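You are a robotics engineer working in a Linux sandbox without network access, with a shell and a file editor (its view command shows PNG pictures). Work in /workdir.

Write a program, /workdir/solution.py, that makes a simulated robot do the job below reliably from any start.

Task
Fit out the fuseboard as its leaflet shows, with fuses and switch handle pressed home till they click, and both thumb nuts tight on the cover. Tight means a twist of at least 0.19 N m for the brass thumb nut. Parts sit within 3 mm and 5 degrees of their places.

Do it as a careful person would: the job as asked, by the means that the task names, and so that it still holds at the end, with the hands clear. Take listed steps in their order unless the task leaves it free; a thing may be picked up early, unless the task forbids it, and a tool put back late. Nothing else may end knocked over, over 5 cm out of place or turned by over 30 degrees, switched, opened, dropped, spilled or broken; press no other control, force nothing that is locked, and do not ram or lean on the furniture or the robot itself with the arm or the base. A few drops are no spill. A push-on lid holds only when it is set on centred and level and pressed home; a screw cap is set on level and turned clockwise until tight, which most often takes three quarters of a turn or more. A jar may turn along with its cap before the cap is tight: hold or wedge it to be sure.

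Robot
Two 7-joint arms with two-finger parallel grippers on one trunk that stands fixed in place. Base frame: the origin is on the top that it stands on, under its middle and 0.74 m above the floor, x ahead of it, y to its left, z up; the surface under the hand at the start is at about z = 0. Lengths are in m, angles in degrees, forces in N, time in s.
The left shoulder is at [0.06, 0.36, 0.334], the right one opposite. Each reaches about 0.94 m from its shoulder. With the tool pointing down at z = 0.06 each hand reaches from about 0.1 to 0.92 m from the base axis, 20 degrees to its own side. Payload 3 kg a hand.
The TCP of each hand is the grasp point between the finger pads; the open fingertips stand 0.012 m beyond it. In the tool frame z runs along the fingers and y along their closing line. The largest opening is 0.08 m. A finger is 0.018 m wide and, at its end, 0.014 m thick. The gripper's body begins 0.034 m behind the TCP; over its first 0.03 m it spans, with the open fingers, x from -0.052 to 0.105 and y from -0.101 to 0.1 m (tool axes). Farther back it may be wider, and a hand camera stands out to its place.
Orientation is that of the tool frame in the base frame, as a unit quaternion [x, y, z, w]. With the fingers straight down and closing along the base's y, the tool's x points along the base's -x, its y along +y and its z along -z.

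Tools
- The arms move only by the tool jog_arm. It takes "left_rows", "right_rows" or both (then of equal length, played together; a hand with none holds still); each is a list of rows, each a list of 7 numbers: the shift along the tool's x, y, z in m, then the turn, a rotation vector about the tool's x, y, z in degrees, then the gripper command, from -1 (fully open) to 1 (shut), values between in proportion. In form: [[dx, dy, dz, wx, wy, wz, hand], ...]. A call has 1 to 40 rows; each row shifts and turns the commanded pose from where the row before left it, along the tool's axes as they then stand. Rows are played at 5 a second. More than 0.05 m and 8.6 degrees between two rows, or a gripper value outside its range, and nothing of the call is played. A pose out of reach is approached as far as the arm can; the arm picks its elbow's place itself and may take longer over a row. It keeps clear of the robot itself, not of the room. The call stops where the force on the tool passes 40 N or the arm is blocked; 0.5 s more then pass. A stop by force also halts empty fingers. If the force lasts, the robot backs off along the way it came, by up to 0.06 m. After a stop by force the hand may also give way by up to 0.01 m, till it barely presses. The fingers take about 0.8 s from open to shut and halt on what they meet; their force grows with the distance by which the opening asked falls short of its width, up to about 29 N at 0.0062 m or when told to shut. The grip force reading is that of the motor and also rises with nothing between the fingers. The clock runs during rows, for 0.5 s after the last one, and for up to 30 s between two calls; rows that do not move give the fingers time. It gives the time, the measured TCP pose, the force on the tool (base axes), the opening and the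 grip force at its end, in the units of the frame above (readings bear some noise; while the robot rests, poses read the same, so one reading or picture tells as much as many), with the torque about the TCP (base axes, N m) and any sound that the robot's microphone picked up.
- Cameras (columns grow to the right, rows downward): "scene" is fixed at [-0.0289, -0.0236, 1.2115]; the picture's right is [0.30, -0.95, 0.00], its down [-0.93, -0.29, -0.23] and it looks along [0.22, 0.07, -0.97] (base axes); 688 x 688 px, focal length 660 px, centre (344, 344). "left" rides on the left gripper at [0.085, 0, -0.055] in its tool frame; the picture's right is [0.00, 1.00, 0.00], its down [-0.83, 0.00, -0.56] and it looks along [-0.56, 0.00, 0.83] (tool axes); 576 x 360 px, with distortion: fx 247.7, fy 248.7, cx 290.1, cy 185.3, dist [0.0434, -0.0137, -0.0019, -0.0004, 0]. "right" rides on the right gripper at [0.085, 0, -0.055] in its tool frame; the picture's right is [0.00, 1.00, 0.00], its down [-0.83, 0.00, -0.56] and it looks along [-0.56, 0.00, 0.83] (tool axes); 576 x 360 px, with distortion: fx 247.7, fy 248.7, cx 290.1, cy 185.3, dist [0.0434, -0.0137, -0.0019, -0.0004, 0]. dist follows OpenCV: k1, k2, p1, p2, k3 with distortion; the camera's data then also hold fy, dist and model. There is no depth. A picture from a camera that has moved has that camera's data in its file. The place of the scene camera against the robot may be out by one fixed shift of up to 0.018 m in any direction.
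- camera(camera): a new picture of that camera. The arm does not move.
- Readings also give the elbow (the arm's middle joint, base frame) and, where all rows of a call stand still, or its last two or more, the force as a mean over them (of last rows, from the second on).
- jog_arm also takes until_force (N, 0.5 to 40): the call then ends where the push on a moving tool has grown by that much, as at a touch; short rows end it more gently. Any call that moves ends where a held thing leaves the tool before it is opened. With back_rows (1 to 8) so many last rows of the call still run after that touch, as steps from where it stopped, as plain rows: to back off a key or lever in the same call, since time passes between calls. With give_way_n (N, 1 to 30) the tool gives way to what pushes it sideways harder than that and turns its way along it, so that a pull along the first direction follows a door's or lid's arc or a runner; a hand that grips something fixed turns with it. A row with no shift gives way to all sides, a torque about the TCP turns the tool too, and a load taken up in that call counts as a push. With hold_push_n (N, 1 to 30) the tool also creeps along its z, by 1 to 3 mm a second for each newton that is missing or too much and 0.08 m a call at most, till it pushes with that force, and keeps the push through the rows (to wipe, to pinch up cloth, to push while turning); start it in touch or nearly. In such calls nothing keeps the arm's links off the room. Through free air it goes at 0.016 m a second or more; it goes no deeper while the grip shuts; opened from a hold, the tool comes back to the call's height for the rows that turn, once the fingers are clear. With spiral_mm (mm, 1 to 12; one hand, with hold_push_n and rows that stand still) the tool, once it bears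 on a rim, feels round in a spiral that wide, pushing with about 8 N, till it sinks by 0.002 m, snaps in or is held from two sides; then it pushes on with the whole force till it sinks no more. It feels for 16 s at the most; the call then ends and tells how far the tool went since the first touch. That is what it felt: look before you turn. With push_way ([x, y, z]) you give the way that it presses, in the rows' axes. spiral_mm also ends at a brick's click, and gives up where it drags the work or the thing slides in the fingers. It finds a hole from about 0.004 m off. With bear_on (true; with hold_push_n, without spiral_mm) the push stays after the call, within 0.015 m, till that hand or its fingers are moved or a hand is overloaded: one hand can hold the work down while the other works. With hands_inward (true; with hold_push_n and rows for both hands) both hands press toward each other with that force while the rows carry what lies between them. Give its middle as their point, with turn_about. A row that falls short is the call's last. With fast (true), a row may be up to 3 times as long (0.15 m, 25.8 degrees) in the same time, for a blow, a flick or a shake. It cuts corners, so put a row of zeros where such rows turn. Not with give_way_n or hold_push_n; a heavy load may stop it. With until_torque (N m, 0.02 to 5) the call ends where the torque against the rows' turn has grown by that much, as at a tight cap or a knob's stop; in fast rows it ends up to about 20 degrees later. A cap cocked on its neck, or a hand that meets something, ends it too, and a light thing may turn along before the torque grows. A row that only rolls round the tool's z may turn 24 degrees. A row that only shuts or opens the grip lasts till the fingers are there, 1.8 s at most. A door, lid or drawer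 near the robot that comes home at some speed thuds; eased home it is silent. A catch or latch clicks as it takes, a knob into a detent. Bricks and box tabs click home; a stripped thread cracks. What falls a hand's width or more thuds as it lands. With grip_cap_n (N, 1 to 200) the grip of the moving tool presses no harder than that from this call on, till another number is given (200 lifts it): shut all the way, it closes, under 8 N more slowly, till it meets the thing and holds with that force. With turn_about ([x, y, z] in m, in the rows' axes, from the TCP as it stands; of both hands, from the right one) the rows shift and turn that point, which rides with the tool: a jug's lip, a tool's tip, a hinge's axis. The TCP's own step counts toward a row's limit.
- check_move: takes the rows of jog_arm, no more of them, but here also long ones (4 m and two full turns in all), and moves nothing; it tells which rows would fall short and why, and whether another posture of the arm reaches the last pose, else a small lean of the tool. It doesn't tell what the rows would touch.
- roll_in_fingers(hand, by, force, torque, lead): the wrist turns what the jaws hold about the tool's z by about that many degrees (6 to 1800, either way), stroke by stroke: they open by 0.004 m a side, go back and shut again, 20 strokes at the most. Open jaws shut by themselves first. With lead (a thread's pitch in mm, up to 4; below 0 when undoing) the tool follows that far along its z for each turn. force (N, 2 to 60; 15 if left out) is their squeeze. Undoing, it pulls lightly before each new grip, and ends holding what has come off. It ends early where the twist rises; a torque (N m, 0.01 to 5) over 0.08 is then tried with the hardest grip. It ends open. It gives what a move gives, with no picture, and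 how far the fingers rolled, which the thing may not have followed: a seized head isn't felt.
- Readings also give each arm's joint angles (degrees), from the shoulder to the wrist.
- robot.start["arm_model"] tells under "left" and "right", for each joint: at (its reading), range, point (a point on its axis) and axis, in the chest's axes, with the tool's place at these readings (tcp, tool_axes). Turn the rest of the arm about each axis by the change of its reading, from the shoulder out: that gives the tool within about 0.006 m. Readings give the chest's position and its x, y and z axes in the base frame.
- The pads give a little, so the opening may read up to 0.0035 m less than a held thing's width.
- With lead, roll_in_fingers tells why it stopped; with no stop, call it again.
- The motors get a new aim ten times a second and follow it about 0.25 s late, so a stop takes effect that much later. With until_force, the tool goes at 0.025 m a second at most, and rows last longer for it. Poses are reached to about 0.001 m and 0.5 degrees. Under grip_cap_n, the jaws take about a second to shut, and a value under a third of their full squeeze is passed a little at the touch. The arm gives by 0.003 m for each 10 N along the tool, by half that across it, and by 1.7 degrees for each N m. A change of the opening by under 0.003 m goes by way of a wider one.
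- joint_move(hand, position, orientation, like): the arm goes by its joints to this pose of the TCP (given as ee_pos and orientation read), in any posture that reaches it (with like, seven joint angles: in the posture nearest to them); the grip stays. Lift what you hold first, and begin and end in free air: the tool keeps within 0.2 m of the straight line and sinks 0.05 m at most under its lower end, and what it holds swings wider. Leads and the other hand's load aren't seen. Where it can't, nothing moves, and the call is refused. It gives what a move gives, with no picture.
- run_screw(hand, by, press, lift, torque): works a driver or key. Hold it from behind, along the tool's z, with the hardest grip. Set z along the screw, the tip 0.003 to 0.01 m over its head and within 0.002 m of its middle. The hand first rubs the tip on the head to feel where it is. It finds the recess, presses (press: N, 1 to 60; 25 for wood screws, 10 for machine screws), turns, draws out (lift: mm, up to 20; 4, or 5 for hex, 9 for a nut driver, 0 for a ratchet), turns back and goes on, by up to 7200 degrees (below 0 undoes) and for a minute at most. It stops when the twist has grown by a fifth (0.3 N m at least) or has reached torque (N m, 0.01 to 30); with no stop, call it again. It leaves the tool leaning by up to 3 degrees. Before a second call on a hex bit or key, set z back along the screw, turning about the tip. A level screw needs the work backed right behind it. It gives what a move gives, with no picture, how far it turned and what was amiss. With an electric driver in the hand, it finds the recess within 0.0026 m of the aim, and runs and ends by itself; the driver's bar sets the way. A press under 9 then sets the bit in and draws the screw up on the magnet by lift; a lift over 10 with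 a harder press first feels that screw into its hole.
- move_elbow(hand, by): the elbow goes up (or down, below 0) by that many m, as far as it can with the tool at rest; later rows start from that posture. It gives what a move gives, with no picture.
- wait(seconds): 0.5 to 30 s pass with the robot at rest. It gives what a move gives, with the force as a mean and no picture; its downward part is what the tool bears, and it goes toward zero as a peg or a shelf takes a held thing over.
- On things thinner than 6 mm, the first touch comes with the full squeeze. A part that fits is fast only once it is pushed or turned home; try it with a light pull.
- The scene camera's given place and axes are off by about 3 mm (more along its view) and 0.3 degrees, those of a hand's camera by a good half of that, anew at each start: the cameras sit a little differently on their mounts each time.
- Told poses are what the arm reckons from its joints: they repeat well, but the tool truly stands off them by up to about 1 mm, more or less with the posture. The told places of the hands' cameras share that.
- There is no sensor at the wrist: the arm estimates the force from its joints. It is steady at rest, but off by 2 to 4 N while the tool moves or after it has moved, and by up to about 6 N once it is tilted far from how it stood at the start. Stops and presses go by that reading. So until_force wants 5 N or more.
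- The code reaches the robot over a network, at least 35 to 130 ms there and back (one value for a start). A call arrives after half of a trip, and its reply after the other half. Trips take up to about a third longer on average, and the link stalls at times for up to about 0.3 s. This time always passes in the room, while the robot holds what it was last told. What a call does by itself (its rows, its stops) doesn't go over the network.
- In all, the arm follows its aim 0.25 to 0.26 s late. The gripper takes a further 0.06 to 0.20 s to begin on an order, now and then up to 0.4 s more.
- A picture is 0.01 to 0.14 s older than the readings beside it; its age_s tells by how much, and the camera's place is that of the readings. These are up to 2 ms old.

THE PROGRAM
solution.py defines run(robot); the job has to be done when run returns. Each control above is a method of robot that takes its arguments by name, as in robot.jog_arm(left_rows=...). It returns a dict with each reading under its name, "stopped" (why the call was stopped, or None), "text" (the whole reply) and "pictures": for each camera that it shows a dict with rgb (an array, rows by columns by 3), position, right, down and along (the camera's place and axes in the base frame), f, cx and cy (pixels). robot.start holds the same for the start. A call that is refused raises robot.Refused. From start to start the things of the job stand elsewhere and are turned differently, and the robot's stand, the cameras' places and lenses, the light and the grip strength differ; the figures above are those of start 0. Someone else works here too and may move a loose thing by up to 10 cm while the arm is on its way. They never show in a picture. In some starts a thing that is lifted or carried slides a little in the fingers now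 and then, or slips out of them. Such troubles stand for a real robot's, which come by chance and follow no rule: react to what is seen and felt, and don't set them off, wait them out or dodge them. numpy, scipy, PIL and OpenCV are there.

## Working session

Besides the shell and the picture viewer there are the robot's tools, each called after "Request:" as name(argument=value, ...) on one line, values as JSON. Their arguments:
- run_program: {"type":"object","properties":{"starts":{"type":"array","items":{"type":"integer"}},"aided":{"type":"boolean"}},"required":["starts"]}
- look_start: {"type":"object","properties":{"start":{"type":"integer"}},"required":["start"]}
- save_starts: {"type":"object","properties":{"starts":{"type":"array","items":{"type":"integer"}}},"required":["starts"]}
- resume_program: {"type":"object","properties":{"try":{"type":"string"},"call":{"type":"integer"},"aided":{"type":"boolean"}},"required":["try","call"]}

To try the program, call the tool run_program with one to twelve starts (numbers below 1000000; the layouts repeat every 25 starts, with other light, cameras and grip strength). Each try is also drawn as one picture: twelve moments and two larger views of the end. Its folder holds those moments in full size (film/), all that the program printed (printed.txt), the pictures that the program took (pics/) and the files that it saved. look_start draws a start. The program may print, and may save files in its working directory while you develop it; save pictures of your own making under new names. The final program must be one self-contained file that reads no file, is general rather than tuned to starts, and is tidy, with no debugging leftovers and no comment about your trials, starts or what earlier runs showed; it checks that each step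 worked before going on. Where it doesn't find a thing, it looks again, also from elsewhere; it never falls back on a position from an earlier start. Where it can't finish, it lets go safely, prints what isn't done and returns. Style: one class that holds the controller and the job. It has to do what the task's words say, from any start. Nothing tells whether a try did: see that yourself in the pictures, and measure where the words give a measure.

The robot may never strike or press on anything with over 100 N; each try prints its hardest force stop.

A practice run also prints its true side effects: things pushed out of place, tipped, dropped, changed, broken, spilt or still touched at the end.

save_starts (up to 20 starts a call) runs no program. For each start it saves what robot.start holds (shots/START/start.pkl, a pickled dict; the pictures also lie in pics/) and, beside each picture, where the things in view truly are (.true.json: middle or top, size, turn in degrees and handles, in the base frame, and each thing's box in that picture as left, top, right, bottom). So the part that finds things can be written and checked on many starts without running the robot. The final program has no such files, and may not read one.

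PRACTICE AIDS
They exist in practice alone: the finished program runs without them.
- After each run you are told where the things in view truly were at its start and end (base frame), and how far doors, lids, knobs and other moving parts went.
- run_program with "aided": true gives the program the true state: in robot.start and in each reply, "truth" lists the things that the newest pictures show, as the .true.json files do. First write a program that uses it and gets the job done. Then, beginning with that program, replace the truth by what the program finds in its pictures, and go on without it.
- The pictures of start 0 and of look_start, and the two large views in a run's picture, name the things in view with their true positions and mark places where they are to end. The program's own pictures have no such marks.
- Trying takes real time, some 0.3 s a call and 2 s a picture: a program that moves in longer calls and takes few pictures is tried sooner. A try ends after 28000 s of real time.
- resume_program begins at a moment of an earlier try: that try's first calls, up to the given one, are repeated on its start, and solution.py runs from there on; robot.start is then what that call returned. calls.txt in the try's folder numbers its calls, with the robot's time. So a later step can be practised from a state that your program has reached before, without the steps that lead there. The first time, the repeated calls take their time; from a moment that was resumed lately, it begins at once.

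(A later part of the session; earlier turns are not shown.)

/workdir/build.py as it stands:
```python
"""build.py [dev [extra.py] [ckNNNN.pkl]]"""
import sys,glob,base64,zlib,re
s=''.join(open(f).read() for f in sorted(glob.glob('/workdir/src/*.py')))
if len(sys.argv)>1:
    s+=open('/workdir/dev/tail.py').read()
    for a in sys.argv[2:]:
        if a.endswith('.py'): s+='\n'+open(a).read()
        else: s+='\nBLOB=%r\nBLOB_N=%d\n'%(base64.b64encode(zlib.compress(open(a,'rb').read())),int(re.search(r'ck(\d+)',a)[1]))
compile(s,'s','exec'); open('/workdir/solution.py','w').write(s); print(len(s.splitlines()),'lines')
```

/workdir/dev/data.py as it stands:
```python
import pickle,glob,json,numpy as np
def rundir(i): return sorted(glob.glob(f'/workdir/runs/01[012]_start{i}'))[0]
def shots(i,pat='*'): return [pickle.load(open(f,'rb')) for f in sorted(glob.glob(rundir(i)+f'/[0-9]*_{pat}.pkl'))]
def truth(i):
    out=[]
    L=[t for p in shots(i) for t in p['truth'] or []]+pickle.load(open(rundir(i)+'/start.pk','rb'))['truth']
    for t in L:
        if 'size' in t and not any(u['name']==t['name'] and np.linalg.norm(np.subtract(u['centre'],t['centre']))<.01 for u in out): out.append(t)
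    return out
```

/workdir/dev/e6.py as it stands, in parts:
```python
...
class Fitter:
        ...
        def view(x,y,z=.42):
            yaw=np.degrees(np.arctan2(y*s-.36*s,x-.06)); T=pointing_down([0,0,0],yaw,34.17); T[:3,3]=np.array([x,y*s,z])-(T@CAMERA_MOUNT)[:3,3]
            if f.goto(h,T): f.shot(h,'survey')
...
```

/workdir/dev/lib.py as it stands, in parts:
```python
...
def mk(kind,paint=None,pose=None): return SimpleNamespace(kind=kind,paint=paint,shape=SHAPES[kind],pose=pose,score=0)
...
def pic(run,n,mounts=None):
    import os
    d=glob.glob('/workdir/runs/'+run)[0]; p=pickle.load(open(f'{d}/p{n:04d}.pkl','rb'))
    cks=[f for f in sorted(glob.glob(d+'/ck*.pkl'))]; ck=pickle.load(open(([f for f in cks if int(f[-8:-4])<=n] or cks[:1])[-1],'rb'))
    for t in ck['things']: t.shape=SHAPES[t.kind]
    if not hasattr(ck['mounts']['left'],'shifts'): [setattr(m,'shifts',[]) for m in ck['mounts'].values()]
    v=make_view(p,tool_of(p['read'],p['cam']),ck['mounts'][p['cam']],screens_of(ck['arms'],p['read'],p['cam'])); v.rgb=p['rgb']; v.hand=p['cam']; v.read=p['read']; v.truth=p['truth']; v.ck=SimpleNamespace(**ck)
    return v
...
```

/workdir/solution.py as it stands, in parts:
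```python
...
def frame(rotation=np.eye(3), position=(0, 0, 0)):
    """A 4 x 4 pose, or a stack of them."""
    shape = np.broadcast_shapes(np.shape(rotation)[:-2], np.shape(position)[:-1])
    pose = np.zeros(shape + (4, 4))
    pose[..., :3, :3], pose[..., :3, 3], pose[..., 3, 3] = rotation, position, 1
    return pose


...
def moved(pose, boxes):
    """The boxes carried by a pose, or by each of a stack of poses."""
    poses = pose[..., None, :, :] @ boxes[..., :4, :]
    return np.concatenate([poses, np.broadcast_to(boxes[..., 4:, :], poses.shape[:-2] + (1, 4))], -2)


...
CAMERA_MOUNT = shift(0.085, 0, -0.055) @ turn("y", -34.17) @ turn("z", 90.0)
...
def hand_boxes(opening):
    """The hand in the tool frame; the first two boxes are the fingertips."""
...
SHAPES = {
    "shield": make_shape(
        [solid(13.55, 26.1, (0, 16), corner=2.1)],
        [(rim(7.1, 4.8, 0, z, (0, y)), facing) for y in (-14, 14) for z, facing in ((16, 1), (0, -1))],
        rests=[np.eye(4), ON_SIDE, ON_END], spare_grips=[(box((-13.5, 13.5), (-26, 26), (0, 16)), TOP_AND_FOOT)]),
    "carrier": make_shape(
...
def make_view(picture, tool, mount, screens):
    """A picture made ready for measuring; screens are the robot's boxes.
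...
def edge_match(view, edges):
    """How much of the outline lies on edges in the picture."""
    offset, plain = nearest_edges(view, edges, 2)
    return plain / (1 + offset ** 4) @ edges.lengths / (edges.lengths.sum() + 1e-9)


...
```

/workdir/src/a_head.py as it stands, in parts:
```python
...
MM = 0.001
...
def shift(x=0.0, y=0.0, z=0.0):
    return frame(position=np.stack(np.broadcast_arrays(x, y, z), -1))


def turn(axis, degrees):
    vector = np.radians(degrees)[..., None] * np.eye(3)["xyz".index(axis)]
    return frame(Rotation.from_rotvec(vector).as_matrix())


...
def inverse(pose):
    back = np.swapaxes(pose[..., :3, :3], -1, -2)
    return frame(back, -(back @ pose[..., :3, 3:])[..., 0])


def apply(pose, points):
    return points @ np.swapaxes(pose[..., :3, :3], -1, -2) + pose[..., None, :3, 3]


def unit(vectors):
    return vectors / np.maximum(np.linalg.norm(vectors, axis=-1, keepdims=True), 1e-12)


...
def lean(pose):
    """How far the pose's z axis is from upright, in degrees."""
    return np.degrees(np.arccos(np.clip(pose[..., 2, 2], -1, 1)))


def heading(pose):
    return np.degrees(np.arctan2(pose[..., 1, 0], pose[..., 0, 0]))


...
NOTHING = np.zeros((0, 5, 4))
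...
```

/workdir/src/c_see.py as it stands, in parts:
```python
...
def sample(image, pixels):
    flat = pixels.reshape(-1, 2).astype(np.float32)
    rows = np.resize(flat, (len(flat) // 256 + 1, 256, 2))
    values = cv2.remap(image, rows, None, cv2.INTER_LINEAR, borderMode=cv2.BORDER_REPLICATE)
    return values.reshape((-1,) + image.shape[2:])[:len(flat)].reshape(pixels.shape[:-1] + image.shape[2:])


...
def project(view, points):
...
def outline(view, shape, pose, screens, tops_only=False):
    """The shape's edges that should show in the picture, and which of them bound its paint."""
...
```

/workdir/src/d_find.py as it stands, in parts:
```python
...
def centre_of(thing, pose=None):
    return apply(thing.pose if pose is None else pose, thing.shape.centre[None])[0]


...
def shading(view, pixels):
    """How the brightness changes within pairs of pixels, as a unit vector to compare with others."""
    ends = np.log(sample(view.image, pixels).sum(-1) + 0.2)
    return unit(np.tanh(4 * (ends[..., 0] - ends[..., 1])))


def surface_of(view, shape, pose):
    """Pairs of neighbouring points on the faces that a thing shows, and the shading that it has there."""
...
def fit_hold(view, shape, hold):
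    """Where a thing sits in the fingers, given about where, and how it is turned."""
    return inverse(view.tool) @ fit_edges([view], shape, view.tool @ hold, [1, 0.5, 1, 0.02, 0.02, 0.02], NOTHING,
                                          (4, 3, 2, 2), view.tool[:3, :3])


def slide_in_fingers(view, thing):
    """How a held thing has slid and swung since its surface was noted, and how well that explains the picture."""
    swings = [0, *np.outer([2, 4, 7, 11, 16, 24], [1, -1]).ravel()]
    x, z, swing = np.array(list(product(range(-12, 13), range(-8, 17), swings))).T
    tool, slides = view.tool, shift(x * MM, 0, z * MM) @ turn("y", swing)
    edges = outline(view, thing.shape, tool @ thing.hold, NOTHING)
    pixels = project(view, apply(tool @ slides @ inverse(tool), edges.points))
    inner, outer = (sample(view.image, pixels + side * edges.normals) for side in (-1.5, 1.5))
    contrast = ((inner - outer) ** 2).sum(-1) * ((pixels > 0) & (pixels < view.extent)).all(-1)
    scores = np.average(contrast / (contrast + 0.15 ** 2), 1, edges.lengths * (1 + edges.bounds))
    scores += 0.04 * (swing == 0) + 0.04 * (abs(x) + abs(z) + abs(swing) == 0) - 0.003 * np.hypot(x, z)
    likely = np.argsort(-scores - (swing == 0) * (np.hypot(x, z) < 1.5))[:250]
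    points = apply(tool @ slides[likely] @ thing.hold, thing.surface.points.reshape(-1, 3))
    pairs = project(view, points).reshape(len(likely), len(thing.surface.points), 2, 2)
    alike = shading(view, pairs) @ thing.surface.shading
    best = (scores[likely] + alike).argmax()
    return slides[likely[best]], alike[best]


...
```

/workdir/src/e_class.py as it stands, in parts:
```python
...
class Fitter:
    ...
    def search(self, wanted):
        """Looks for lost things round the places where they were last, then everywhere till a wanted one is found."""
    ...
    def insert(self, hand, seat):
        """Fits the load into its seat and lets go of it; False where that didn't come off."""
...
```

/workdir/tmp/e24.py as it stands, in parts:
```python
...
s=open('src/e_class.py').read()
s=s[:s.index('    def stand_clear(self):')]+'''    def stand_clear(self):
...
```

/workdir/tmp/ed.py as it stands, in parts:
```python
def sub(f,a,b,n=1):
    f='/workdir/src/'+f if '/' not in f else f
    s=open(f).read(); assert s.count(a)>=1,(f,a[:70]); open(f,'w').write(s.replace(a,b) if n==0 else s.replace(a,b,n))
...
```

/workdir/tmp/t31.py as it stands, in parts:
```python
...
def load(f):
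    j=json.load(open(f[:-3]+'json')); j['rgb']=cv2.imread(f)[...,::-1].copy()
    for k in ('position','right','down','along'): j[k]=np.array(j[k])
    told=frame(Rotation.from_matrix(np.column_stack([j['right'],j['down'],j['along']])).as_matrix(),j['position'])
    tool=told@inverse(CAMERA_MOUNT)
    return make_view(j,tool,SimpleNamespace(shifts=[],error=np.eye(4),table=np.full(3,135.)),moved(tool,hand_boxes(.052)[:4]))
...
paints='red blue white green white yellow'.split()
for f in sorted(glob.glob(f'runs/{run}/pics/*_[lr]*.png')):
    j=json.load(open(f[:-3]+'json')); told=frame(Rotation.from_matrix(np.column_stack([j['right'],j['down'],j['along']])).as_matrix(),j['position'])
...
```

```bash
cd /workdir; cat > tmp/s2.py <<'EOF'
import os; os.environ['OMP_NUM_THREADS']='1'; os.environ['OPENBLAS_NUM_THREADS']='1'
import sys; sys.path.insert(0,'dev')
from lib import *
cv2.setNumThreads(1)
def table(view, thing):
    swings = [0, *np.outer([2, 4, 7, 11, 16, 24], [1, -1]).ravel()]
    x, z, swing = np.array(list(product(range(-12, 13), range(-8, 17), swings))).T
    tool, slides = view.tool, shift(x * MM, 0, z * MM) @ turn("y", swing)
    edges = outline(view, thing.shape, tool @ thing.hold, NOTHING)
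    pixels = project(view, apply(tool @ slides @ inverse(tool), edges.points))
    inner, outer = (sample(view.image, pixels + side * edges.normals) for side in (-1.5, 1.5))
    contrast = ((inner - outer) ** 2).sum(-1) * ((pixels > 0) & (pixels < view.extent)).all(-1)
    raw = np.average(contrast / (contrast + 0.15 ** 2), 1, edges.lengths * (1 + edges.bounds))
    scores = raw + 0.04 * (swing == 0) + 0.04 * (abs(x) + abs(z) + abs(swing) == 0) - 0.003 * np.hypot(x, z)
    likely = np.argsort(-scores - (swing == 0) * (np.hypot(x, z) < 1.5))[:250]
    extra = np.argsort(-scores - 5 * (swing == 0))[:60]
    own = np.isin(np.union1d(likely, extra), likely); likely = np.union1d(likely, extra)
    points = apply(tool @ slides[likely] @ thing.hold, thing.surface.points.reshape(-1, 3))
    pairs = project(view, points).reshape(len(likely), len(thing.surface.points), 2, 2)
    alike = shading(view, pairs) @ thing.surface.shading
    return dict(x=x[likely], z=z[likely], swing=swing[likely], raw=raw[likely], scores=scores[likely], alike=alike, own=own)
res=[]
for run in sys.argv[2:]:
    lines=open(f'runs/{run}/log.txt').read().split('\n'); t=None
    for i,l in enumerate(lines):
        m=re.search(r'> fetch <(\w+) (\w+) .*hold\((\S+) (\S+) (\S+) y(\S+) l([\d.]+)\)',l)
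        if m:
            paint,kind=m[1],m[2]; x,y,z,yw,ln=map(float,m.groups()[2:]); k=0; direct='DETOUR' not in l
            c=[shift(x*MM,y*MM,z*MM)@turn('y',s*ln)@turn('z',a) for s in(1,-1) for a in(0,90,180,270)]
            c=[h for h in c if abs((heading(h)-yw+180)%360-180)<10]; t=None
            if not c or ln<110: continue
            hold=min(c,key=lambda h:np.linalg.norm(np.cross(unit(h[:3,3]),h[:3,2]))); cam=None
        if '< fetch True' in l and c and ln>=110:
            ns=[int(re.search(r'#(\d+)',q)[1]) for q in lines[i-4:i] if 'camera' in q]
            if not ns: continue
            v=pic(run,ns[-1]); t=mk(kind,paint); t.hold=fit_hold(v,t.shape,hold); t.surface=surface_of(v,t.shape,v.tool@t.hold); n0=ns[-1]
        if '> measure_load' in l and t is not None and k<3:
            n=int(re.search(r'#(\d+)',lines[i+1])[1]); v=pic(run,n); tr=None
            if v.read[v.hand+'_width']<0.004 or len(t.surface.points)==0: continue
            cc=centre_of(t,v.tool@t.hold)
            if v.truth:
                tr=min([u for u in v.truth if 'size' in u],key=lambda u:np.linalg.norm(cc-u['centre']))
                tr=dict(tilt=tr['tilt'],off=v.tool[:3,:3].T@(np.array(tr['centre'])-cc)*1e3)
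            res.append(dict(run=run,n=n,n0=n0,k=k,kind=kind,paint=paint,direct=direct,lean=lean(v.tool@t.hold),true=tr,npts=len(t.surface.points),**table(v,t))); k+=1
pickle.dump(res,open(f'tmp/sw{sys.argv[1]}.pkl','wb')); print(len(res))
EOF
time ( timeout 240 python tmp/s2.py a 027_start27 027_start29 027_start33 028_start51 028_start53 > tmp/a.txt 2>&1 & timeout 240 python tmp/s2.py b 027_start38 027_start42 028_start66 028_start69 028_start72 > tmp/b.txt 2>&1; wait ); tail -3 tmp/a.txt tmp/b.txt
cat > tmp/s3.py <<'EOF'
import pickle,numpy as np
R=pickle.load(open('tmp/swa.pkl','rb'))+pickle.load(open('tmp/swb.pkl','rb'))
print(len(R))
for r in R:
    tot=r['scores']+r['alike']; z0=r['swing']==0
    b=np.where(r['own'],tot,-9).argmax(); b0=np.where(z0,tot,-9).argmax()
    tr=r['true']; mism=tr is not None and (abs(tr['tilt']-r['lean'])>1.6 or np.linalg.norm(tr['off'])>2.8)
    if r['swing'][b] or mism or np.hypot(r['x'][b],r['z'][b])>1.5:
        f=lambda i:'(%3d %3d s%3d e%.2f a%.2f)'%(r['x'][i],r['z'][i],r['swing'][i],r['scores'][i],r['alike'][i])
        print(r['run'][4:],r['n'],r['k'],'%-6s %-7s'%(r['paint'],r['kind']),'d' if r['direct'] else ' ',f(b),f(b0),'gain %.2f'%(tot[b]-tot[b0]),'lean %.1f'%r['lean'],'true %s %s'%(tr['tilt'],tr['off'].round(1)) if tr else '')
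EOF
python tmp/s3.py
```

```text
348
start29 242 0 blue   carrier d ( -3   2 s  4 e0.70 a0.32) (  0   0 s  0 e0.70 a0.26) gain 0.06 lean 0.4 true 0 [ 1.  -0.2  0.2]
start29 389 1 yellow carrier d (  2  -1 s -4 e0.75 a0.31) (  1  -1 s  0 e0.68 a0.28) gain 0.09 lean 0.0 true 0 [ 0.  -0.3  0.8]
start33 309 0 green  carrier   (  3  -3 s -2 e0.69 a0.41) (  4  -3 s  0 e0.63 a0.38) gain 0.09 lean 0.3 true 0 [ 0.9 -0.4 -0.8]
start33 311 1 green  carrier   (  3  -4 s -4 e0.78 a0.36) (  2  -2 s  0 e0.83 a0.26) gain 0.06 lean 3.9 true 4 [ 0.4  0.3 -0.6]
start33 402 0 yellow carrier d ( -1   0 s  7 e0.72 a0.39) ( -2   1 s  0 e0.77 a0.29) gain 0.05 lean 0.1 true 0 [-0.6  0.7  0.3]
start33 404 1 yellow carrier d ( -2   0 s 11 e0.63 a0.41) ( -2   1 s  0 e0.63 a0.37) gain 0.04 lean 6.9 true 7 [-0.6  0.3 -0.5]
start51 275 0 blue   carrier d (  1   2 s  0 e0.70 a0.75) (  1   2 s  0 e0.70 a0.75) gain 0.00 lean 0.3 
start51 277 1 blue   carrier d (  1   2 s  0 e0.61 a0.74) (  1   2 s  0 e0.61 a0.74) gain 0.00 lean 0.3 
start53 121 0 white  shield  d (  1   6 s  0 e0.89 a0.81) (  1   6 s  0 e0.89 a0.81) gain 0.00 lean 0.2 
start53 123 1 white  shield  d (  1   6 s  0 e0.87 a0.82) (  1   6 s  0 e0.87 a0.82) gain 0.00 lean 0.2 
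start53 147 0 green  shield    (  2   2 s  4 e0.86 a0.69) ( -2   5 s  0 e0.77 a0.53) gain 0.25 lean 0.2 
start53 149 1 green  shield    (  7   5 s  0 e0.41 a0.16) (  7   5 s  0 e0.41 a0.16) gain 0.00 lean 3.7 
start53 243 0 white  shield  d (  0   4 s  0 e0.92 a0.83) (  0   4 s  0 e0.92 a0.83) gain 0.00 lean 0.3 
start53 245 1 white  shield  d (  0   4 s  0 e0.96 a0.84) (  0   4 s  0 e0.96 a0.84) gain 0.00 lean 0.6 
start53 347 0 white  carrier d ( -1   5 s  0 e0.73 a0.73) ( -1   5 s  0 e0.73 a0.73) gain 0.00 lean 0.5 
start53 349 1 white  carrier d ( -1   5 s  0 e0.83 a0.68) ( -1   5 s  0 e0.83 a0.68) gain 0.00 lean 0.5 
start38 54 0 red    shield  d (  0   3 s  0 e0.88 a0.71) (  0   3 s  0 e0.88 a0.71) gain 0.00 lean 0.5 true 0 [ 0.5 -0.8  3.9]
start38 56 1 red    shield  d (  0   3 s  0 e0.88 a0.75) (  0   3 s  0 e0.88 a0.75) gain 0.00 lean 0.1 true 0 [ 0.4 -0.5  3.9]
start38 77 0 blue   shield    (  6   5 s  0 e0.80 a0.15) (  6   5 s  0 e0.80 a0.15) gain 0.00 lean 0.3 true 0 [ 4.8 -1.1  6.2]
start38 79 1 blue   shield    (  1   8 s 16 e0.66 a0.23) (  6   5 s  0 e0.74 a0.09) gain 0.06 lean 0.3 true 0 [ 5.2 -1.8  5.9]
start38 99 0 blue   shield  d (  0   3 s  0 e0.87 a0.77) (  0   3 s  0 e0.87 a0.77) gain 0.00 lean 0.3 true 0 [-0.1 -1.2  3.7]
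start38 101 1 blue   shield  d (  0   3 s  0 e0.88 a0.75) (  0   3 s  0 e0.88 a0.75) gain 0.00 lean 0.3 true 0 [ 0.6 -1.1  3.4]
start38 223 0 red    carrier d ( -1   4 s  0 e0.68 a0.60) ( -1   4 s  0 e0.68 a0.60) gain 0.00 lean 0.4 true 1 [ 0.3 -0.5  4.5]
start38 225 1 red    carrier d ( -1   4 s  0 e0.66 a0.56) ( -1   4 s  0 e0.66 a0.56) gain 0.00 lean 0.4 true 1 [-0.2 -0.3  4.4]
start38 278 1 white  carrier d ( -1   3 s -2 e0.73 a0.80) ( -1   3 s  0 e0.74 a0.76) gain 0.03 lean 0.1 true 2 [-0.9 -0.6  2.8]
start38 456 0 yellow carrier   ( -4   4 s  0 e0.69 a0.54) ( -4   4 s  0 e0.69 a0.54) gain 0.00 lean 0.1 true 0 [-0.2 -0.4  1.1]
start38 458 1 yellow carrier   ( -4   4 s  0 e0.69 a0.49) ( -4   4 s  0 e0.69 a0.49) gain 0.00 lean 0.1 true 0 [-0.2  0.5  1.9]
start38 478 0 yellow carrier d ( -1   5 s -4 e0.79 a0.76) ( -1   5 s  0 e0.78 a0.64) gain 0.13 lean 0.3 true 3 [-0.2 -1.2  4.4]
start38 480 1 yellow carrier d ( -1   5 s -2 e0.78 a0.84) ( -1   5 s  0 e0.77 a0.77) gain 0.08 lean 3.9 true 1 [-0.9 -1.1  4.4]
start42 54 0 red    shield  d ( -1   6 s  0 e0.85 a0.74) ( -1   6 s  0 e0.85 a0.74) gain 0.00 lean 0.0 true 1 [ 0.3 -0.4  6.1]
start42 56 1 red    shield  d ( -1   6 s  0 e0.82 a0.59) ( -1   6 s  0 e0.82 a0.59) gain 0.00 lean 0.1 true 0 [ 0.4 -1.1  5.7]
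start42 279 0 green  carrier   ( -3  -8 s-16 e0.63 a-0.01) ( -4  -8 s  0 e0.35 a0.02) gain 0.26 lean 0.1 true 97 [-215.2   -7.     2.2]
start42 376 0 green  carrier   ( -2   1 s  0 e0.69 a0.50) ( -2   1 s  0 e0.69 a0.50) gain 0.00 lean 0.1 true 0 [ 0.8 -0.9 -1.2]
start42 378 1 green  carrier   ( -2   1 s  0 e0.74 a0.59) ( -2   1 s  0 e0.74 a0.59) gain 0.00 lean 4.3 true 4 [ 0.7 -0.8 -1.1]
start42 505 0 white  carrier   ( -3   3 s  0 e0.81 a0.53) ( -3   3 s  0 e0.81 a0.53) gain 0.00 lean 0.2 true 0 [-0.8 -0.2  2.2]
start42 507 1 white  carrier   ( -3   3 s  0 e0.81 a0.43) ( -3   3 s  0 e0.81 a0.43) gain 0.00 lean 0.1 true 1 [-0.1 -0.3  1.9]
start42 577 0 yellow carrier   ( -3   3 s -4 e0.71 a0.73) ( -3   3 s  0 e0.83 a0.58) gain 0.03 lean 0.4 true 0 [ 0.1 -0.   0.3]
start42 579 1 yellow carrier   ( -3   3 s -4 e0.71 a0.62) ( -3   3 s  0 e0.82 a0.47) gain 0.04 lean 4.1 true 3 [-0.7 -0.6  1. ]
start42 599 0 yellow carrier d ( -1   6 s  0 e0.73 a0.50) ( -1   6 s  0 e0.73 a0.50) gain 0.00 lean 0.2 true 0 [-0.3  0.4  4.7]
start42 601 1 yellow carrier d ( -1   6 s  0 e0.70 a0.43) ( -1   6 s  0 e0.70 a0.43) gain 0.00 lean 0.3 true 0 [0.3 0.2 5.4]
start69 426 0 green  carrier   ( -3   2 s  0 e0.74 a0.35) ( -3   2 s  0 e0.74 a0.35) gain 0.00 lean 0.3 
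start69 428 1 green  carrier   ( -3   2 s  0 e0.80 a0.27) ( -3   2 s  0 e0.80 a0.27) gain 0.00 lean 0.3 
start72 53 0 red    shield    (  0  -3 s 11 e0.68 a-0.17) ( -6   2 s  0 e0.56 a-0.06) gain 0.02 lean 0.2 
real	1m23.382s
user	2m1.949s
sys	0m18.279s
tail: option used in invalid context -- 3
```

```bash
cd /workdir; cat > tmp/s4.py <<'EOF'
import sys,json,glob; sys.path.insert(0,'.')
from solution import *
for run in sorted(glob.glob('runs/04[3789]_*')):
    out=[]
    fs=sorted(glob.glob(f'{run}/pics/*_[lr]*.json'))
    prev=None
    for f in fs:
        j=json.load(open(f)); told=frame(Rotation.from_matrix(np.column_stack([j['right'],j['down'],j['along']])).as_matrix(),j['position'])
        tl=told@inverse(CAMERA_MOUNT); p=tl[:3,3]*1e3; l=180-lean(tl)
        if prev is not None and np.hypot(*(p-prev[0])[:2])<6 and 135<p[2]<152 and 110<prev[0][2]<128:
            dev=min(abs(l-q) for q in (0,10,20,28,33,40,48,52,56))
            out.append('%s:%.0f%s'%(f.split('/')[-1][:3],l,'*' if dev>1.2 else ''))
        prev=(p,l)
    print(run[5:],' '.join(out))
EOF
python tmp/s4.py
```

```text
043_start102 290:0 319:2* 344:2* 369:2* 397:1 471:0 498:30*
043_start104 253:2* 282:5* 332:0 420:1* 446:2* 471:7* 495:10
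043_start105 265:1 342:0 369:27* 394:1* 456:2* 484:3*
043_start109 316:1 344:20 369:28 394:10 419:19* 444:1
043_start111 264:0 290:10 315:1 344:2* 392:20 444:29 468:0
047_start112 288:0 346:1 371:2* 399:2* 424:1* 499:0 525:10
047_start114 249:2* 276:2* 306:5* 334:3* 360:8* 436:2*
047_start134 372:0 408:20 443:32 468:10 498:10 522:0
048_start106 273:2* 299:11* 326:9 375:11 400:11 425:0
048_start108 260:1* 286:2* 313:11 371:2* 396:10 496:8* 520:0
048_start110 233:10 262:0 290:1 318:2* 346:2* 400:0 424:0
048_start136 264:1* 290:10 315:3* 344:3* 392:27 444:27
049_start115 278:1 303:0 330:11 611:0 638:10 692:0
049_start117 240:1* 270:1 297:10 347:1 425:0 501:2* 525:0
049_start120 342:2* 367:2* 398:0 424:20 472:1* 499:2*
```

```bash
cd /workdir; cat > tmp/s4.py <<'EOF'
import sys,json,glob; sys.path.insert(0,'.')
from solution import *
for run in sorted(glob.glob('runs/04[3789]_*'))+sorted(glob.glob('runs/027_*')):
    out=[]; H=[]
    for f in sorted(glob.glob(f'{run}/pics/*_[lr]*.json')):
        j=json.load(open(f)); told=frame(Rotation.from_matrix(np.column_stack([j['right'],j['down'],j['along']])).as_matrix(),j['position'])
        tl=told@inverse(CAMERA_MOUNT); p=tl[:3,3]*1e3
        if len(H)>1 and np.hypot(*(p-H[-1][:3,3]*1e3)[:2])<6 and 135<p[2]<152 and 110<H[-1][2,3]*1e3<128:
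            r=lambda a,b:'%+.0f%+.0f'%tuple(Rotation.from_matrix((inverse(a)@b)[:3,:3]).as_rotvec(degrees=True)[:2].round()+0)
            out.append('%s[%.0f %s %s]'%(f.split('/')[-1][:3],180-lean(H[-2]),r(H[-2],H[-1]),r(H[-2],tl)))
        H.append(tl)
    print(run[5:],' '.join(out))
EOF
python tmp/s4.py
```

```text
043_start102 290[0 +0+0 +0+0] 319[0 +0+0 -1-1] 344[0 +0+0 -1-1] 369[0 +0+0 -1-1] 397[0 +0+0 +0+0] 471[0 +0+0 +0+0] 498[28 +0+0 +0+2]
043_start104 253[0 +0+0 +0-2] 282[1 +0-4 +0-4] 332[1 +0+0 +0+1] 420[0 +0+0 +1+0] 446[0 +0+0 -2-1] 471[0 +0+4 -1+7] 495[10 +0+0 +0+0]
043_start105 265[0 +0+0 -1+0] 342[0 +0+0 +0+0] 369[28 +0+0 -1-1] 394[0 +0+0 -1-1] 456[0 +0+0 +0-2] 484[0 +0+0 -1-2]
043_start109 316[1 +0+0 +0+0] 344[20 +0+0 +0+0] 369[28 +0+0 +0-1] 394[10 +0+0 +0+0] 419[20 +0+0 +2-1] 444[0 +0+0 +0+0]
043_start111 264[0 +0+0 +0+0] 290[10 +0+0 +1+0] 315[0 +0+0 +0+0] 344[1 +0+0 +2+0] 392[20 +0+0 +1-1] 444[28 +0+0 +0+1] 468[1 +0+0 +0+0]
047_start112 288[0 +0+0 +0+0] 346[0 +0+0 +1+0] 371[0 +0+0 -2-1] 399[0 +0+0 +2+0] 424[0 +0+0 +0-1] 499[0 +0+0 +0+0] 525[10 +0+0 +0+0]
047_start114 249[0 +0+0 +0+2] 276[0 +0+0 +0+2] 306[0 +0+0 +0+5] 334[0 +0+0 +0+3] 360[10 +0+0 -1+2] 436[0 +0+0 -2-1]
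047_start134 372[0 +0+0 -1+0] 408[19 +0+0 +0+0] 443[28 +0+0 +0+4] 468[10 +0+0 +0+0] 498[10 +0+0 +0+0] 522[0 +0+0 +0+0]
048_start106 273[0 +0+0 +2+0] 299[10 +1+0 +1+2] 326[10 +0+0 +1-1] 375[10 +0+0 +2+0] 400[10 +0+0 -2+0] 425[0 +0+0 +0+0]
048_start108 260[0 +0+0 +1+0] 286[0 +0+0 +0-1] 313[10 +0+0 +0+0] 371[0 +0+0 -1+1] 396[10 +0+0 +0+0] 496[0 +0-4 -1-9] 520[0 +0+0 +0+0]
048_start110 233[10 +0+0 +0+0] 262[0 +0+0 +0+0] 290[0 +0+0 +0+0] 318[0 +0+0 +1+2] 346[0 +0+0 +0-2] 400[1 +0+0 +0+0] 424[0 +0+0 +0+0]
048_start136 264[0 +0+0 +0-1] 290[10 +0+0 +0+0] 315[0 +0+0 -1-2] 344[1 +0+0 +2+1] 392[28 +0+0 -1-1] 444[28 +0+0 -2-1]
049_start115 278[0 +0+0 +1+1] 303[0 +0+0 +0+0] 330[10 -1+0 +0+0] 611[0 +0+0 +0+0] 638[10 +0+0 +0+0] 692[0 +0+0 +0+0]
049_start117 240[0 +0+0 -1-1] 270[0 +0+0 +0+0] 297[10 +0+0 -2+0] 347[0 +0+0 +0+0] 425[0 +0+0 +0+0] 501[0 +0+0 -1-2] 525[0 +0+0 +0+0]
049_start120 342[0 +0+0 -1-1] 367[0 +0+0 +0+2] 398[0 +1+0 -1+0] 424[20 +0+0 +1+0] 472[0 +0+0 +2+0] 499[0 +0+0 -1-1]
027_start27 305[0 +0+0 +0+0] 334[0 +0+0 +0-1] 359[0 +0+0 -1-2] 384[0 +0+0 -2-1] 412[0 +0+0 +0+0] 487[0 +0+0 +0+0] 514[28 +0+0 +0+0]
027_start29 253[0 +0+0 +0+0] 282[0 +0-4 -1-4] 307[0 +0+0 +0-1] 384[0 +0+0 +1+1] 409[0 +0+0 +0-1] 435[0 +0+0 +0+5] 459[10 +0+0 +0+0]
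027_start33 273[0 +0+0 +0+0] 299[0 +0+0 +0+0] 326[10 +0+0 -1-2] 376[0 +0+0 +0-1] 401[10 +0+0 -1-1] 452[0 +0-7 +0-9] 476[0 +0+0 +0+0]
027_start38 292[0 +0+0 +1+0] 320[10 +0+0 +0+1] 401[0 +0+0 +0+0] 561[0 +0+0 +0+0]
027_start42 237[0 +0+0 +0+0] 267[0 +0+0 +0+0] 295[10 +0+0 +0+0] 506[0 +0+0 +0+0] 584[0 +0+0 -1+0] 655[0 +0+0 +0+0] 680[0 +0+0 +0+0]
```

```bash
cd /workdir; cat > tmp/s5.py <<'EOF'
import sys,json,glob; sys.path.insert(0,'.')
from solution import *
exec(open('tmp/s2.py').read().split('cv2.setNumThreads(1)')[1].split('res=[]')[0])
def load(f,mount):
    j=json.load(open(f[:-3]+'json')); j['rgb']=cv2.imread(f)[...,::-1].copy()
    for k in ('position','right','down','along'): j[k]=np.array(j[k])
    told=frame(Rotation.from_matrix(np.column_stack([j['right'],j['down'],j['along']])).as_matrix(),j['position'])
    tool=told@inverse(CAMERA_MOUNT)
    return make_view(j,tool,mount,moved(tool,hand_boxes(.0404)[:4]))
for run,last in (('048_start108',496),('043_start104',471),('043_start104',282),('047_start114',306),('047_start114',334),('047_start134',443),('043_start102',498),('048_start106',299)):
    fs=sorted(glob.glob(f'runs/{run}/pics/*_[lr]*.png')); k=[i for i,f in enumerate(fs) if int(f.split('/')[-1][:3])==last][0]
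    mount=SimpleNamespace(shifts=[],error=np.eye(4),table=np.full(3,135.))
    V=[load(f,mount) for f in fs[k-5:k]][2:]
    v=V[0]; t=SimpleNamespace(shape=SHAPES['carrier'],kind='carrier'); c=[]
    for dx in ([0] if lean(v.tool)>178 else np.arange(-9,10,1.5)):
        x=unit(v.tool[:3,0]*[1,1,0]); pose=frame(np.column_stack([x,np.cross([0,0,1],x),[0,0,1]]),v.tool[:3,3]*[1,1,0]+x*dx*MM)
        h=fit_hold(v,t.shape,inverse(v.tool)@pose); c.append((edge_match(v,outline(v,t.shape,v.tool@h,NOTHING)),h))
    t.hold=max(c,key=lambda e:e[0])[1]; t.surface=surface_of(v,t.shape,v.tool@t.hold)
    for v in V[1:]:
        r=table(v,t); tot=r['scores']+r['alike']; z0=r['swing']==0
        b=np.where(r['own'],tot,-9).argmax(); b0=np.where(z0,tot,-9).argmax(); b1=np.where(r['own'],tot-0.3*(1-r['alike'])*~z0,-9).argmax()
        f=lambda i:'(%3d %3d s%3d e%.2f a%.2f)'%(r['x'][i],r['z'][i],r['swing'][i],r['scores'][i],r['alike'][i])
        print(run,last,'z%.0f'%(V[0].tool[2,3]*1e3),'old',f(b),'unswung',f(b0),'gain %.2f'%(tot[b]-tot[b0]),'new',f(b1))
EOF
python tmp/s5.py
```

```text
048_start108 496 z38 old (  0  -1 s  0 e0.43 a0.27) unswung (  1  -2 s  0 e0.44 a0.28) gain -0.01 new (  0  -1 s  0 e0.43 a0.27)
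048_start108 496 z38 old (  0   1 s  0 e0.82 a0.07) unswung (  0   1 s  0 e0.82 a0.07) gain 0.00 new (  0   1 s  0 e0.82 a0.07)
043_start104 471 z37 old ( -2   5 s -4 e0.66 a0.25) unswung ( -2   5 s  0 e0.68 a0.20) gain 0.03 new ( -2   5 s  0 e0.68 a0.20)
043_start104 471 z37 old ( -2   5 s -2 e0.71 a0.22) unswung ( -2   5 s  0 e0.75 a0.18) gain 0.01 new ( -2   5 s  0 e0.75 a0.18)
043_start104 282 z37 old (  0   0 s  4 e0.67 a0.40) unswung (  0   0 s  0 e0.71 a0.35) gain 0.01 new (  0   0 s  0 e0.71 a0.35)
043_start104 282 z37 old (  0   0 s  0 e0.62 a0.37) unswung (  0   0 s  0 e0.62 a0.37) gain 0.00 new (  0   0 s  0 e0.62 a0.37)
047_start114 306 z37 old (  0   0 s  0 e0.86 a0.88) unswung (  0   0 s  0 e0.86 a0.88) gain 0.00 new (  0   0 s  0 e0.86 a0.88)
047_start114 306 z37 old (  0   0 s  0 e0.84 a0.84) unswung (  0   0 s  0 e0.84 a0.84) gain 0.00 new (  0   0 s  0 e0.84 a0.84)
047_start114 334 z37 old (  0   0 s  0 e0.80 a0.40) unswung (  0   0 s  0 e0.80 a0.40) gain 0.00 new (  0   0 s  0 e0.80 a0.40)
047_start114 334 z37 old (  0   0 s  0 e0.75 a0.43) unswung (  0   0 s  0 e0.75 a0.43) gain 0.00 new (  0   0 s  0 e0.75 a0.43)
047_start134 443 z40 old (  0   0 s  0 e0.84 a0.90) unswung (  0   0 s  0 e0.84 a0.90) gain 0.00 new (  0   0 s  0 e0.84 a0.90)
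047_start134 443 z40 old (  0   0 s -4 e0.70 a0.85) unswung (  0   0 s  0 e0.80 a0.73) gain 0.01 new (  0   0 s  0 e0.80 a0.73)
043_start102 498 z22 old (  0   0 s  0 e0.44 a0.72) unswung (  0   0 s  0 e0.44 a0.72) gain 0.00 new (  0   0 s  0 e0.44 a0.72)
043_start102 498 z22 old (  0   0 s  0 e0.44 a0.69) unswung (  0   0 s  0 e0.44 a0.69) gain 0.00 new (  0   0 s  0 e0.44 a0.69)
048_start106 299 z40 old (  0   0 s  0 e0.85 a0.74) unswung (  0   0 s  0 e0.85 a0.74) gain 0.00 new (  0   0 s  0 e0.85 a0.74)
048_start106 299 z40 old (  0   0 s  0 e0.75 a0.77) unswung (  0   0 s  0 e0.75 a0.77) gain 0.00 new (  0   0 s  0 e0.75 a0.77)
```

```bash
cd /workdir; cat > tmp/s6.py <<'EOF'
import re, glob
for d in sorted(glob.glob('runs/02[78]_*')):
    lines = [l.strip() for l in open(d + '/log.txt')]; out=[]; kind=None
    for i,s in enumerate(lines):
        if s.startswith('> fetch'): kind=s.split()[3]
        if s.startswith('< measure_board ('): bl=s.split(' l')[1].split(')')[0]
        if s.startswith('> press_home') and kind=='carrier':
            g=[float(v) for v in re.search(r'\((\S+) (\S+) (\S+) y(\S+) l([\d.]+)\)',s).groups()]
            j=next(k for k in range(i,len(lines)) if lines[k].startswith('< press_home'))
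            e=[float(v) for v in re.search(r'\((\S+) (\S+) (\S+) y(\S+) l([\d.]+)\)',lines[j+1]).groups()]
            out.append('b%s g%.1f e%.1f d%.1f|'%(bl,180-g[4],180-e[4],((e[0]-g[0])**2+(e[1]-g[1])**2)**.5))
    print(d[5:],' '.join(out))
EOF
python tmp/s6.py; grep -n "slide_in_fingers" -A18 src/d_find.py | tail -8; grep -n "goal = board @ fitted" -B6 -A3 src/e_class.py; cat tmp/ed.py
```

```text
027_start27 b0.1 g0.1 e0.3 d0.8| b0.1 g0.1 e1.4 d1.6| b0.1 g0.1 e2.0 d1.3| b0.1 g0.3 e1.8 d1.2| b0.1 g0.3 e0.3 d0.6| b0.1 g0.1 e0.1 d0.3|
027_start29 b0.1 g0.3 e0.2 d0.9| b0.9 g4.1 e4.3 d0.8| b0.6 g0.7 e1.0 d1.8| b0.4 g0.1 e0.9 d0.9| b0.5 g0.5 e1.4 d1.1| b0.4 g4.3 e4.9 d2.0|
027_start33 b0.1 g0.1 e0.4 d1.1| b0.3 g0.4 e0.0 d1.2| b0.2 g9.9 e8.5 d0.9| b0.2 g0.3 e1.1 d1.1| b0.2 g10.0 e8.7 d0.7| b0.1 g8.9 e9.0 d3.0|
027_start38 b0.2 g0.2 e1.6 d1.3| b0.1 g0.2 e1.0 d1.3| b0.1 g12.0 e11.5 d1.9| b0.2 g19.8 e20.4 d0.9| b0.7 g0.8 e0.5 d0.4| b0.2 g13.9 e14.2 d0.6|
027_start42 b0.1 g0.1 e0.3 d1.3| b0.2 g0.2 e0.5 d0.6| b0.2 g9.8 e9.9 d0.6| b0.2 g0.1 e0.4 d0.2| b0.1 g0.0 e1.3 d0.5| b0.1 g0.3 e0.2 d0.4|
028_start51 b0.1 g0.3 e0.1 d1.1| b0.1 g0.2 e0.3 d0.3| b0.1 g0.2 e1.4 d1.1| b0.3 g0.6 e0.7 d0.2| b0.1 g0.2 e1.0 d0.9| b0.2 g0.1 e2.1 d0.8|
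028_start53 b0.1 g0.1 e0.4 d0.7| b0.2 g27.7 e28.2 d0.6| b0.1 g0.3 e1.8 d1.4| b0.0 g9.9 e10.0 d0.3| b0.1 g0.3 e0.4 d0.3| b0.2 g9.9 e11.9 d1.4|
028_start66 b0.4 g19.8 e19.8 d0.6| b0.2 g27.8 e28.3 d0.8| b0.2 g0.3 e2.3 d1.0| b0.2 g0.4 e0.8 d0.7| b0.1 g0.2 e0.4 d0.1| b0.2 g0.4 e0.6 d0.0|
028_start69 b0.2 g28.1 e28.9 d0.5| b0.1 g0.2 e1.7 d1.8| b0.2 g0.4 e1.3 d0.7| b0.2 g28.2 e28.3 d0.2| b0.0 g0.1 e0.1 d0.5| b0.1 g10.1 e8.9 d1.2|
028_start71 
028_start72 b0.1 g9.9 e7.8 d1.3| b0.2 g0.3 e0.3 d0.4| b0.1 g0.2 e1.9 d1.3| b0.3 g0.4 e0.3 d1.3| b0.2 g19.9 e19.9 d1.0| b0.0 g19.9 e20.5 d0.2|
217-    likely = np.argsort(-scores - (swing == 0) * (np.hypot(x, z) < 1.5))[:250]
218-    points = apply(tool @ slides[likely] @ thing.hold, thing.surface.points.reshape(-1, 3))
219-    pairs = project(view, points).reshape(len(likely), len(thing.surface.points), 2, 2)
220-    alike = shading(view, pairs) @ thing.surface.shading
221-    best = (scores[likely] + alike).argmax()
222-    return slides[likely[best]], alike[best]
223-
224-
769-            if not self.holding(hand):
770-                break
771-            board = self.measure_board(self.measure_load(hand))
772-            if board is None:
773-                break
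774-            self.move_board(board)
775:            goal = board @ fitted @ inverse(thing.hold)
776-            if clearance(moved(goal, hand_boxes(self.width(hand))), boxes_of(self.known())) < 0.5 * MM:
777-                break
778-            if attempt == 0:
def sub(f,a,b,n=1):
    f='/workdir/src/'+f if '/' not in f else f
    s=open(f).read(); assert s.count(a)>=1,(f,a[:70]); open(f,'w').write(s.replace(a,b) if n==0 else s.replace(a,b,n))
def method(name,new,f='/workdir/src/e_class.py',ind='    '):
    "replace a def (up to the next def/comment at the same level)"
    import re
    s=open(f).read(); m=re.search(r'^%sdef %s\(.*?(?=^%s(def |# ----)|^(def|class) |^# ----|^[A-Z]|\Z)'%(ind,name,ind),s,re.S|re.M); assert m,name
    old=m.group(0); tail=old[len(old.rstrip('\n')):]
    open(f,'w').write(s[:m.start()]+(new.strip('\n')+tail if new.strip() else '')+s[m.end():])
def func(name,new,f): method(name,new,'/workdir/src/'+f,'')
```

```bash
cd /workdir; for r in "047_start114 238 249" "047_start114 265 276" "047_start114 293 306" "047_start114 323 334" "047_start114 349 360" "047_start114 425 436" "048_start110 251 262" "047_start112 360 371" "047_start112 277 288"; do set -- $r; echo $1 $(awk -v a=$2 -v b=$3 '$1>=a && $1<=b {if (p) printf "%s:%s%.1f ", $1, substr($4,1,3), $2-p; p=$2}' runs/$1/calls.txt); done; grep -h -A1 "> feel_for_seat" runs/027_start27/log.txt | grep "#" | cut -c1-260; python - <<'EOF'
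import pickle,glob
EOF
```

```text
047_start114 239:jog1.2 240:cam0.1 241:jog1.3 242:joi3.2 243:joi2.9 244:jog1.0 245:joi4.6 246:joi2.1 247:joi2.1 248:che0.1 249:cam0.1
047_start114 266:jog1.5 267:jog1.4 268:cam0.1 269:jog1.3 270:joi4.0 271:joi3.9 272:jog0.9 273:joi1.9 274:joi2.7 275:che0.1 276:cam0.1
047_start114 294:jog1.4 295:cam0.1 296:jog1.2 297:jog1.9 298:joi2.4 299:che0.1 300:cam0.1 301:jog1.5 302:cam0.1 303:jog2.3 304:jog1.5 305:cam0.1 306:jog1.0
047_start114 324:joi4.7 325:joi2.8 326:che0.1 327:cam0.1 328:jog1.7 329:cam0.1 330:jog2.4 331:jog1.5 332:cam0.1 333:jog1.2 334:jog1.9
047_start114 350:jog1.9 351:cam0.1 352:jog2.3 353:jog1.5 354:cam0.1 355:jog1.0 356:jog1.8 357:joi3.0 358:joi2.8 359:che0.1 360:cam0.1
047_start114 426:jog2.1 427:cam0.1 428:jog3.4 429:jog1.0 430:cam0.1 431:jog1.2 432:jog1.6 433:joi3.1 434:che0.1 435:cam0.1 436:jog1.4
048_start110 252:jog1.1 253:jog1.4 254:jog6.0 255:jog0.7 256:jog1.0 257:jog1.3 258:cam0.1 259:jog1.1 260:joi3.2 261:joi3.0 262:jog0.8
047_start112 361:che0.1 362:cam0.1 363:jog1.5 364:cam0.1 365:jog2.2 366:jog1.7 367:cam0.2 368:jog1.0 369:jog1.6 370:joi2.1 371:che0.2
047_start112 278:jog1.6 279:cam0.0 280:joi2.2 281:joi2.0 282:joi3.7 283:jog0.8 284:joi4.0 285:joi3.9 286:che0.1 287:cam0.1 288:jog1.5
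        #269 t412 jog_a r 3  (335.1 -89.4 100.1 y-90.0 l179.7) F [-1.5, 0.4, 1.2] Tz 0.26 w40.2 g41 STOP stopped in row 3 (right hand): it sank and bears again, or is held from two sides; the commanded pose is now t HEARD snap
        #296 t450 jog_a l 3  (335.4 -120.2 100.3 y89.7 l178.6) F [-1.4, -0.6, 1.1] Tz 0.12 w40.2 g40 STOP stopped in row 3 (left hand): it sank and bears again, or is held from two sides; the commanded pose is now th HEARD snap
        #320 t479 jog_a l 3  (334.6 -152.5 102.2 y89.7 l178.0) F [-0.1, -0.7, -0.2] Tz 0.16 w40.0 g40 STOP stopped in row 3 (left hand): it sank and bears again, or is held from two sides; the commanded pose is now th HEARD snap
        #344 t509 jog_a l 3  (334.3 -184.8 100.9 y90.8 l178.2) F [-0.6, 0.3, -0.2] Tz 0.07 w40.2 g41 STOP stopped in row 3 (left hand): it sank and bears again, or is held from two sides; the commanded pose is now th HEARD snap
        #371 t545 jog_a r 3  (335.2 -216.9 99.5 y-90.4 l179.7) F [-1.4, 0.3, 2.6] Tz 0.2 w40.2 g40 STOP stopped in row 3 (right hand): it sank and bears again, or is held from two sides; the commanded pose is now t HEARD snap
        #443 t646 jog_a l 3  (335.3 -249.3 99.6 y89.1 l179.9) F [-2.4, -1.4, -0.5] Tz 0.07 w40.2 g41 STOP stopped in row 3 (left hand): it sank and bears again, or is held from two sides; the commanded pose is now th HEARD snap
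        #546 t822 jog_a r 3  (335.5 -61.0 132.7 y-105.5 l170.3) F [0.0, -0.1, 1.3] Tz 0.05 w23.8 g41 STOP stopped in row 3 (right hand): it sank and bears again, or is held from two sides; the commanded pose is now t
```

```bash
cd /workdir; cat > tmp/s7.py <<'EOF'
import re,sys,glob
for d in sorted(glob.glob('runs/04[789]_*')):
    C=[l.split() for l in open(d+'/calls.txt') if l[0].isdigit() or l.strip()[:1].isdigit()]
    C=[(int(c[0]),float(c[1]),c[3]) for c in C]; s=''.join(c[2][0] if c[2]!='joint_move' and c[2]!='check_move' else 'x' for c in C)
    out=[]
    for m in re.finditer(r'xcjc(j{6,})c',s):
        a,b=m.span(1); out.append('%d:'%C[a][0]+'/'.join('%.1f'%(C[i][1]-C[i-1][1]) for i in range(a+2,b-3)))
    print(d[5:],' '.join(out))
EOF
python tmp/s7.py; grep -h "sank and bears" runs/027_start27/log.txt | head -1; python - <<'EOF'
import pickle,glob
for f in sorted(glob.glob('/workdir/runs/027_start27/p0[23]*.pkl'))[:0]: pass
EOF
```

```text
047_start112 246:4.0 300:4.4 324:6.3 351:6.9 375:5.9 447:7.5
047_start114 209:9.4 234:6.5 262:8.0 289:7.0 313:6.5 385:8.4 465:6.3
047_start134 330:7.1 363:1.1/1.2 398:5.5 422:5.2 449:5.3 473:3.1 500:5.8 623:5.0
048_start106 236:7.4 260:6.3 286:7.0 332:7.2 356:6.0 380:6.3
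048_start108 225:7.1 249:8.4 275:5.0 326:6.7 350:5.1 443:5.9/1.1/1.0 469:3.0 519:5.1
048_start110 199:6.0 226:4.3 252:6.0 279:6.7 305:6.9 357:6.3 431:5.7 494:5.2
048_start136 228:8.1 252:8.1 276:7.7 303:5.9 349:5.8 399:7.2 528:5.2
049_start115 239:6.1 263:8.0 288:6.5 556:6.9 582:5.1
049_start117 204:7.9 232:7.5 258:5.6 305:4.5 377:1.1/1.0/1.2 452:6.2
049_start120 295:8.4 319:9.6 374:6.3 420:6.2 446:7.1 473:3.3
        #269 t412 jog_a r 3  (335.1 -89.4 100.1 y-90.0 l179.7) F [-1.5, 0.4, 1.2] Tz 0.26 w40.2 g41 STOP stopped in row 3 (right hand): it sank and bears again, or is held from two sides; the commanded pose is now t HEARD snap
```

```bash
cd /workdir; cp -r src tmp/src_bak10; python - <<'EOF'
import sys; sys.path.insert(0,'tmp')
from ed import *
sub('d_find.py','''    """How a held thing has slid and swung since its surface was noted, and how well that explains the picture."""
''','''    """How a held thing has slid and swung since its surface was noted, and how well that explains the picture.

    A swing hardly shows from the hand's camera, so it is believed only where the shading bears it out well.
    """
''')
sub('d_find.py','''    best = (scores[likely] + alike).argmax()
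''','''    best = (scores[likely] - (1 - alike) * np.where(swing[likely] == 0, 1, 1.4)).argmax()
''')
EOF
python build.py; diff solution.py tmp/final_v1.py; python -c "import solution"; awk 'length>120' solution.py | wc -l; cp solution.py tmp/final_v2.py
python - <<'EOF'
import pickle,numpy as np
R=pickle.load(open('/workdir/tmp/swa.pkl','rb'))+pickle.load(open('/workdir/tmp/swb.pkl','rb')); n=0
for r in R:
    b=np.where(r['own'],r['scores']+r['alike'],-9).argmax(); c=np.where(r['own'],r['scores']-(1-r['alike'])*np.where(r['swing']==0,1,1.4),-9).argmax()
    f=lambda i:'(%d %d s%d a%.2f)'%(r['x'][i],r['z'][i],r['swing'][i],r['alike'][i])
    if b!=c or r['swing'][c]: print(r['run'],r['n'],r['kind'],f(b),'->',f(c),'lean %.0f'%r['lean'],r['true'] and (r['true']['tilt'],r['true']['off'].round(1)))
EOF
```

```text
1938 lines
886,889c886
<     """How a held thing has slid and swung since its surface was noted, and how well that explains the picture.
< 
<     A swing hardly shows from the hand's camera, so it is believed only where the shading bears it out well.
<     """
---
>     """How a held thing has slid and swung since its surface was noted, and how well that explains the picture."""
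903c900
<     best = (scores[likely] - (1 - alike) * np.where(swing[likely] == 0, 1, 1.4)).argmax()
---
>     best = (scores[likely] + alike).argmax()
0
027_start29 242 carrier (-3 2 s4 a0.32) -> (0 0 s0 a0.26) lean 0 (0, array([ 1. , -0.2,  0.2]))
027_start29 389 carrier (2 -1 s-4 a0.31) -> (1 -1 s0 a0.28) lean 0 (0, array([ 0. , -0.3,  0.8]))
027_start33 309 carrier (3 -3 s-2 a0.41) -> (4 -3 s0 a0.38) lean 0 (0, array([ 0.9, -0.4, -0.8]))
027_start33 311 carrier (3 -4 s-4 a0.36) -> (2 -2 s0 a0.26) lean 4 (4, array([ 0.4,  0.3, -0.6]))
027_start33 402 carrier (-1 0 s7 a0.39) -> (-2 1 s0 a0.29) lean 0 (0, array([-0.6,  0.7,  0.3]))
027_start33 404 carrier (-2 0 s11 a0.41) -> (-2 1 s0 a0.37) lean 7 (7, array([-0.6,  0.3, -0.5]))
028_start53 147 shield (2 2 s4 a0.69) -> (2 2 s4 a0.69) lean 0 None
027_start38 79 shield (1 8 s16 a0.23) -> (6 5 s0 a0.09) lean 0 (0, array([ 5.2, -1.8,  5.9]))
027_start38 278 carrier (-1 3 s-2 a0.80) -> (-1 3 s0 a0.76) lean 0 (2, array([-0.9, -0.6,  2.8]))
027_start38 478 carrier (-1 5 s-4 a0.76) -> (-1 5 s-4 a0.76) lean 0 (3, array([-0.2, -1.2,  4.4]))
027_start38 480 carrier (-1 5 s-2 a0.84) -> (-1 5 s-2 a0.84) lean 4 (1, array([-0.9, -1.1,  4.4]))
027_start42 279 carrier (-3 -8 s-16 a-0.01) -> (-4 -8 s0 a0.02) lean 0 (97, array([-215.2,   -7. ,    2.2]))
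027_start42 577 carrier (-3 3 s-4 a0.73) -> (-3 3 s0 a0.58) lean 0 (0, array([ 0.1, -0. ,  0.3]))
027_start42 579 carrier (-3 3 s-4 a0.62) -> (-3 3 s0 a0.47) lean 4 (3, array([-0.7, -0.6,  1. ]))
028_start72 53 shield (0 -3 s11 a-0.17) -> (-1 0 s0 a-0.44) lean 0 None
```

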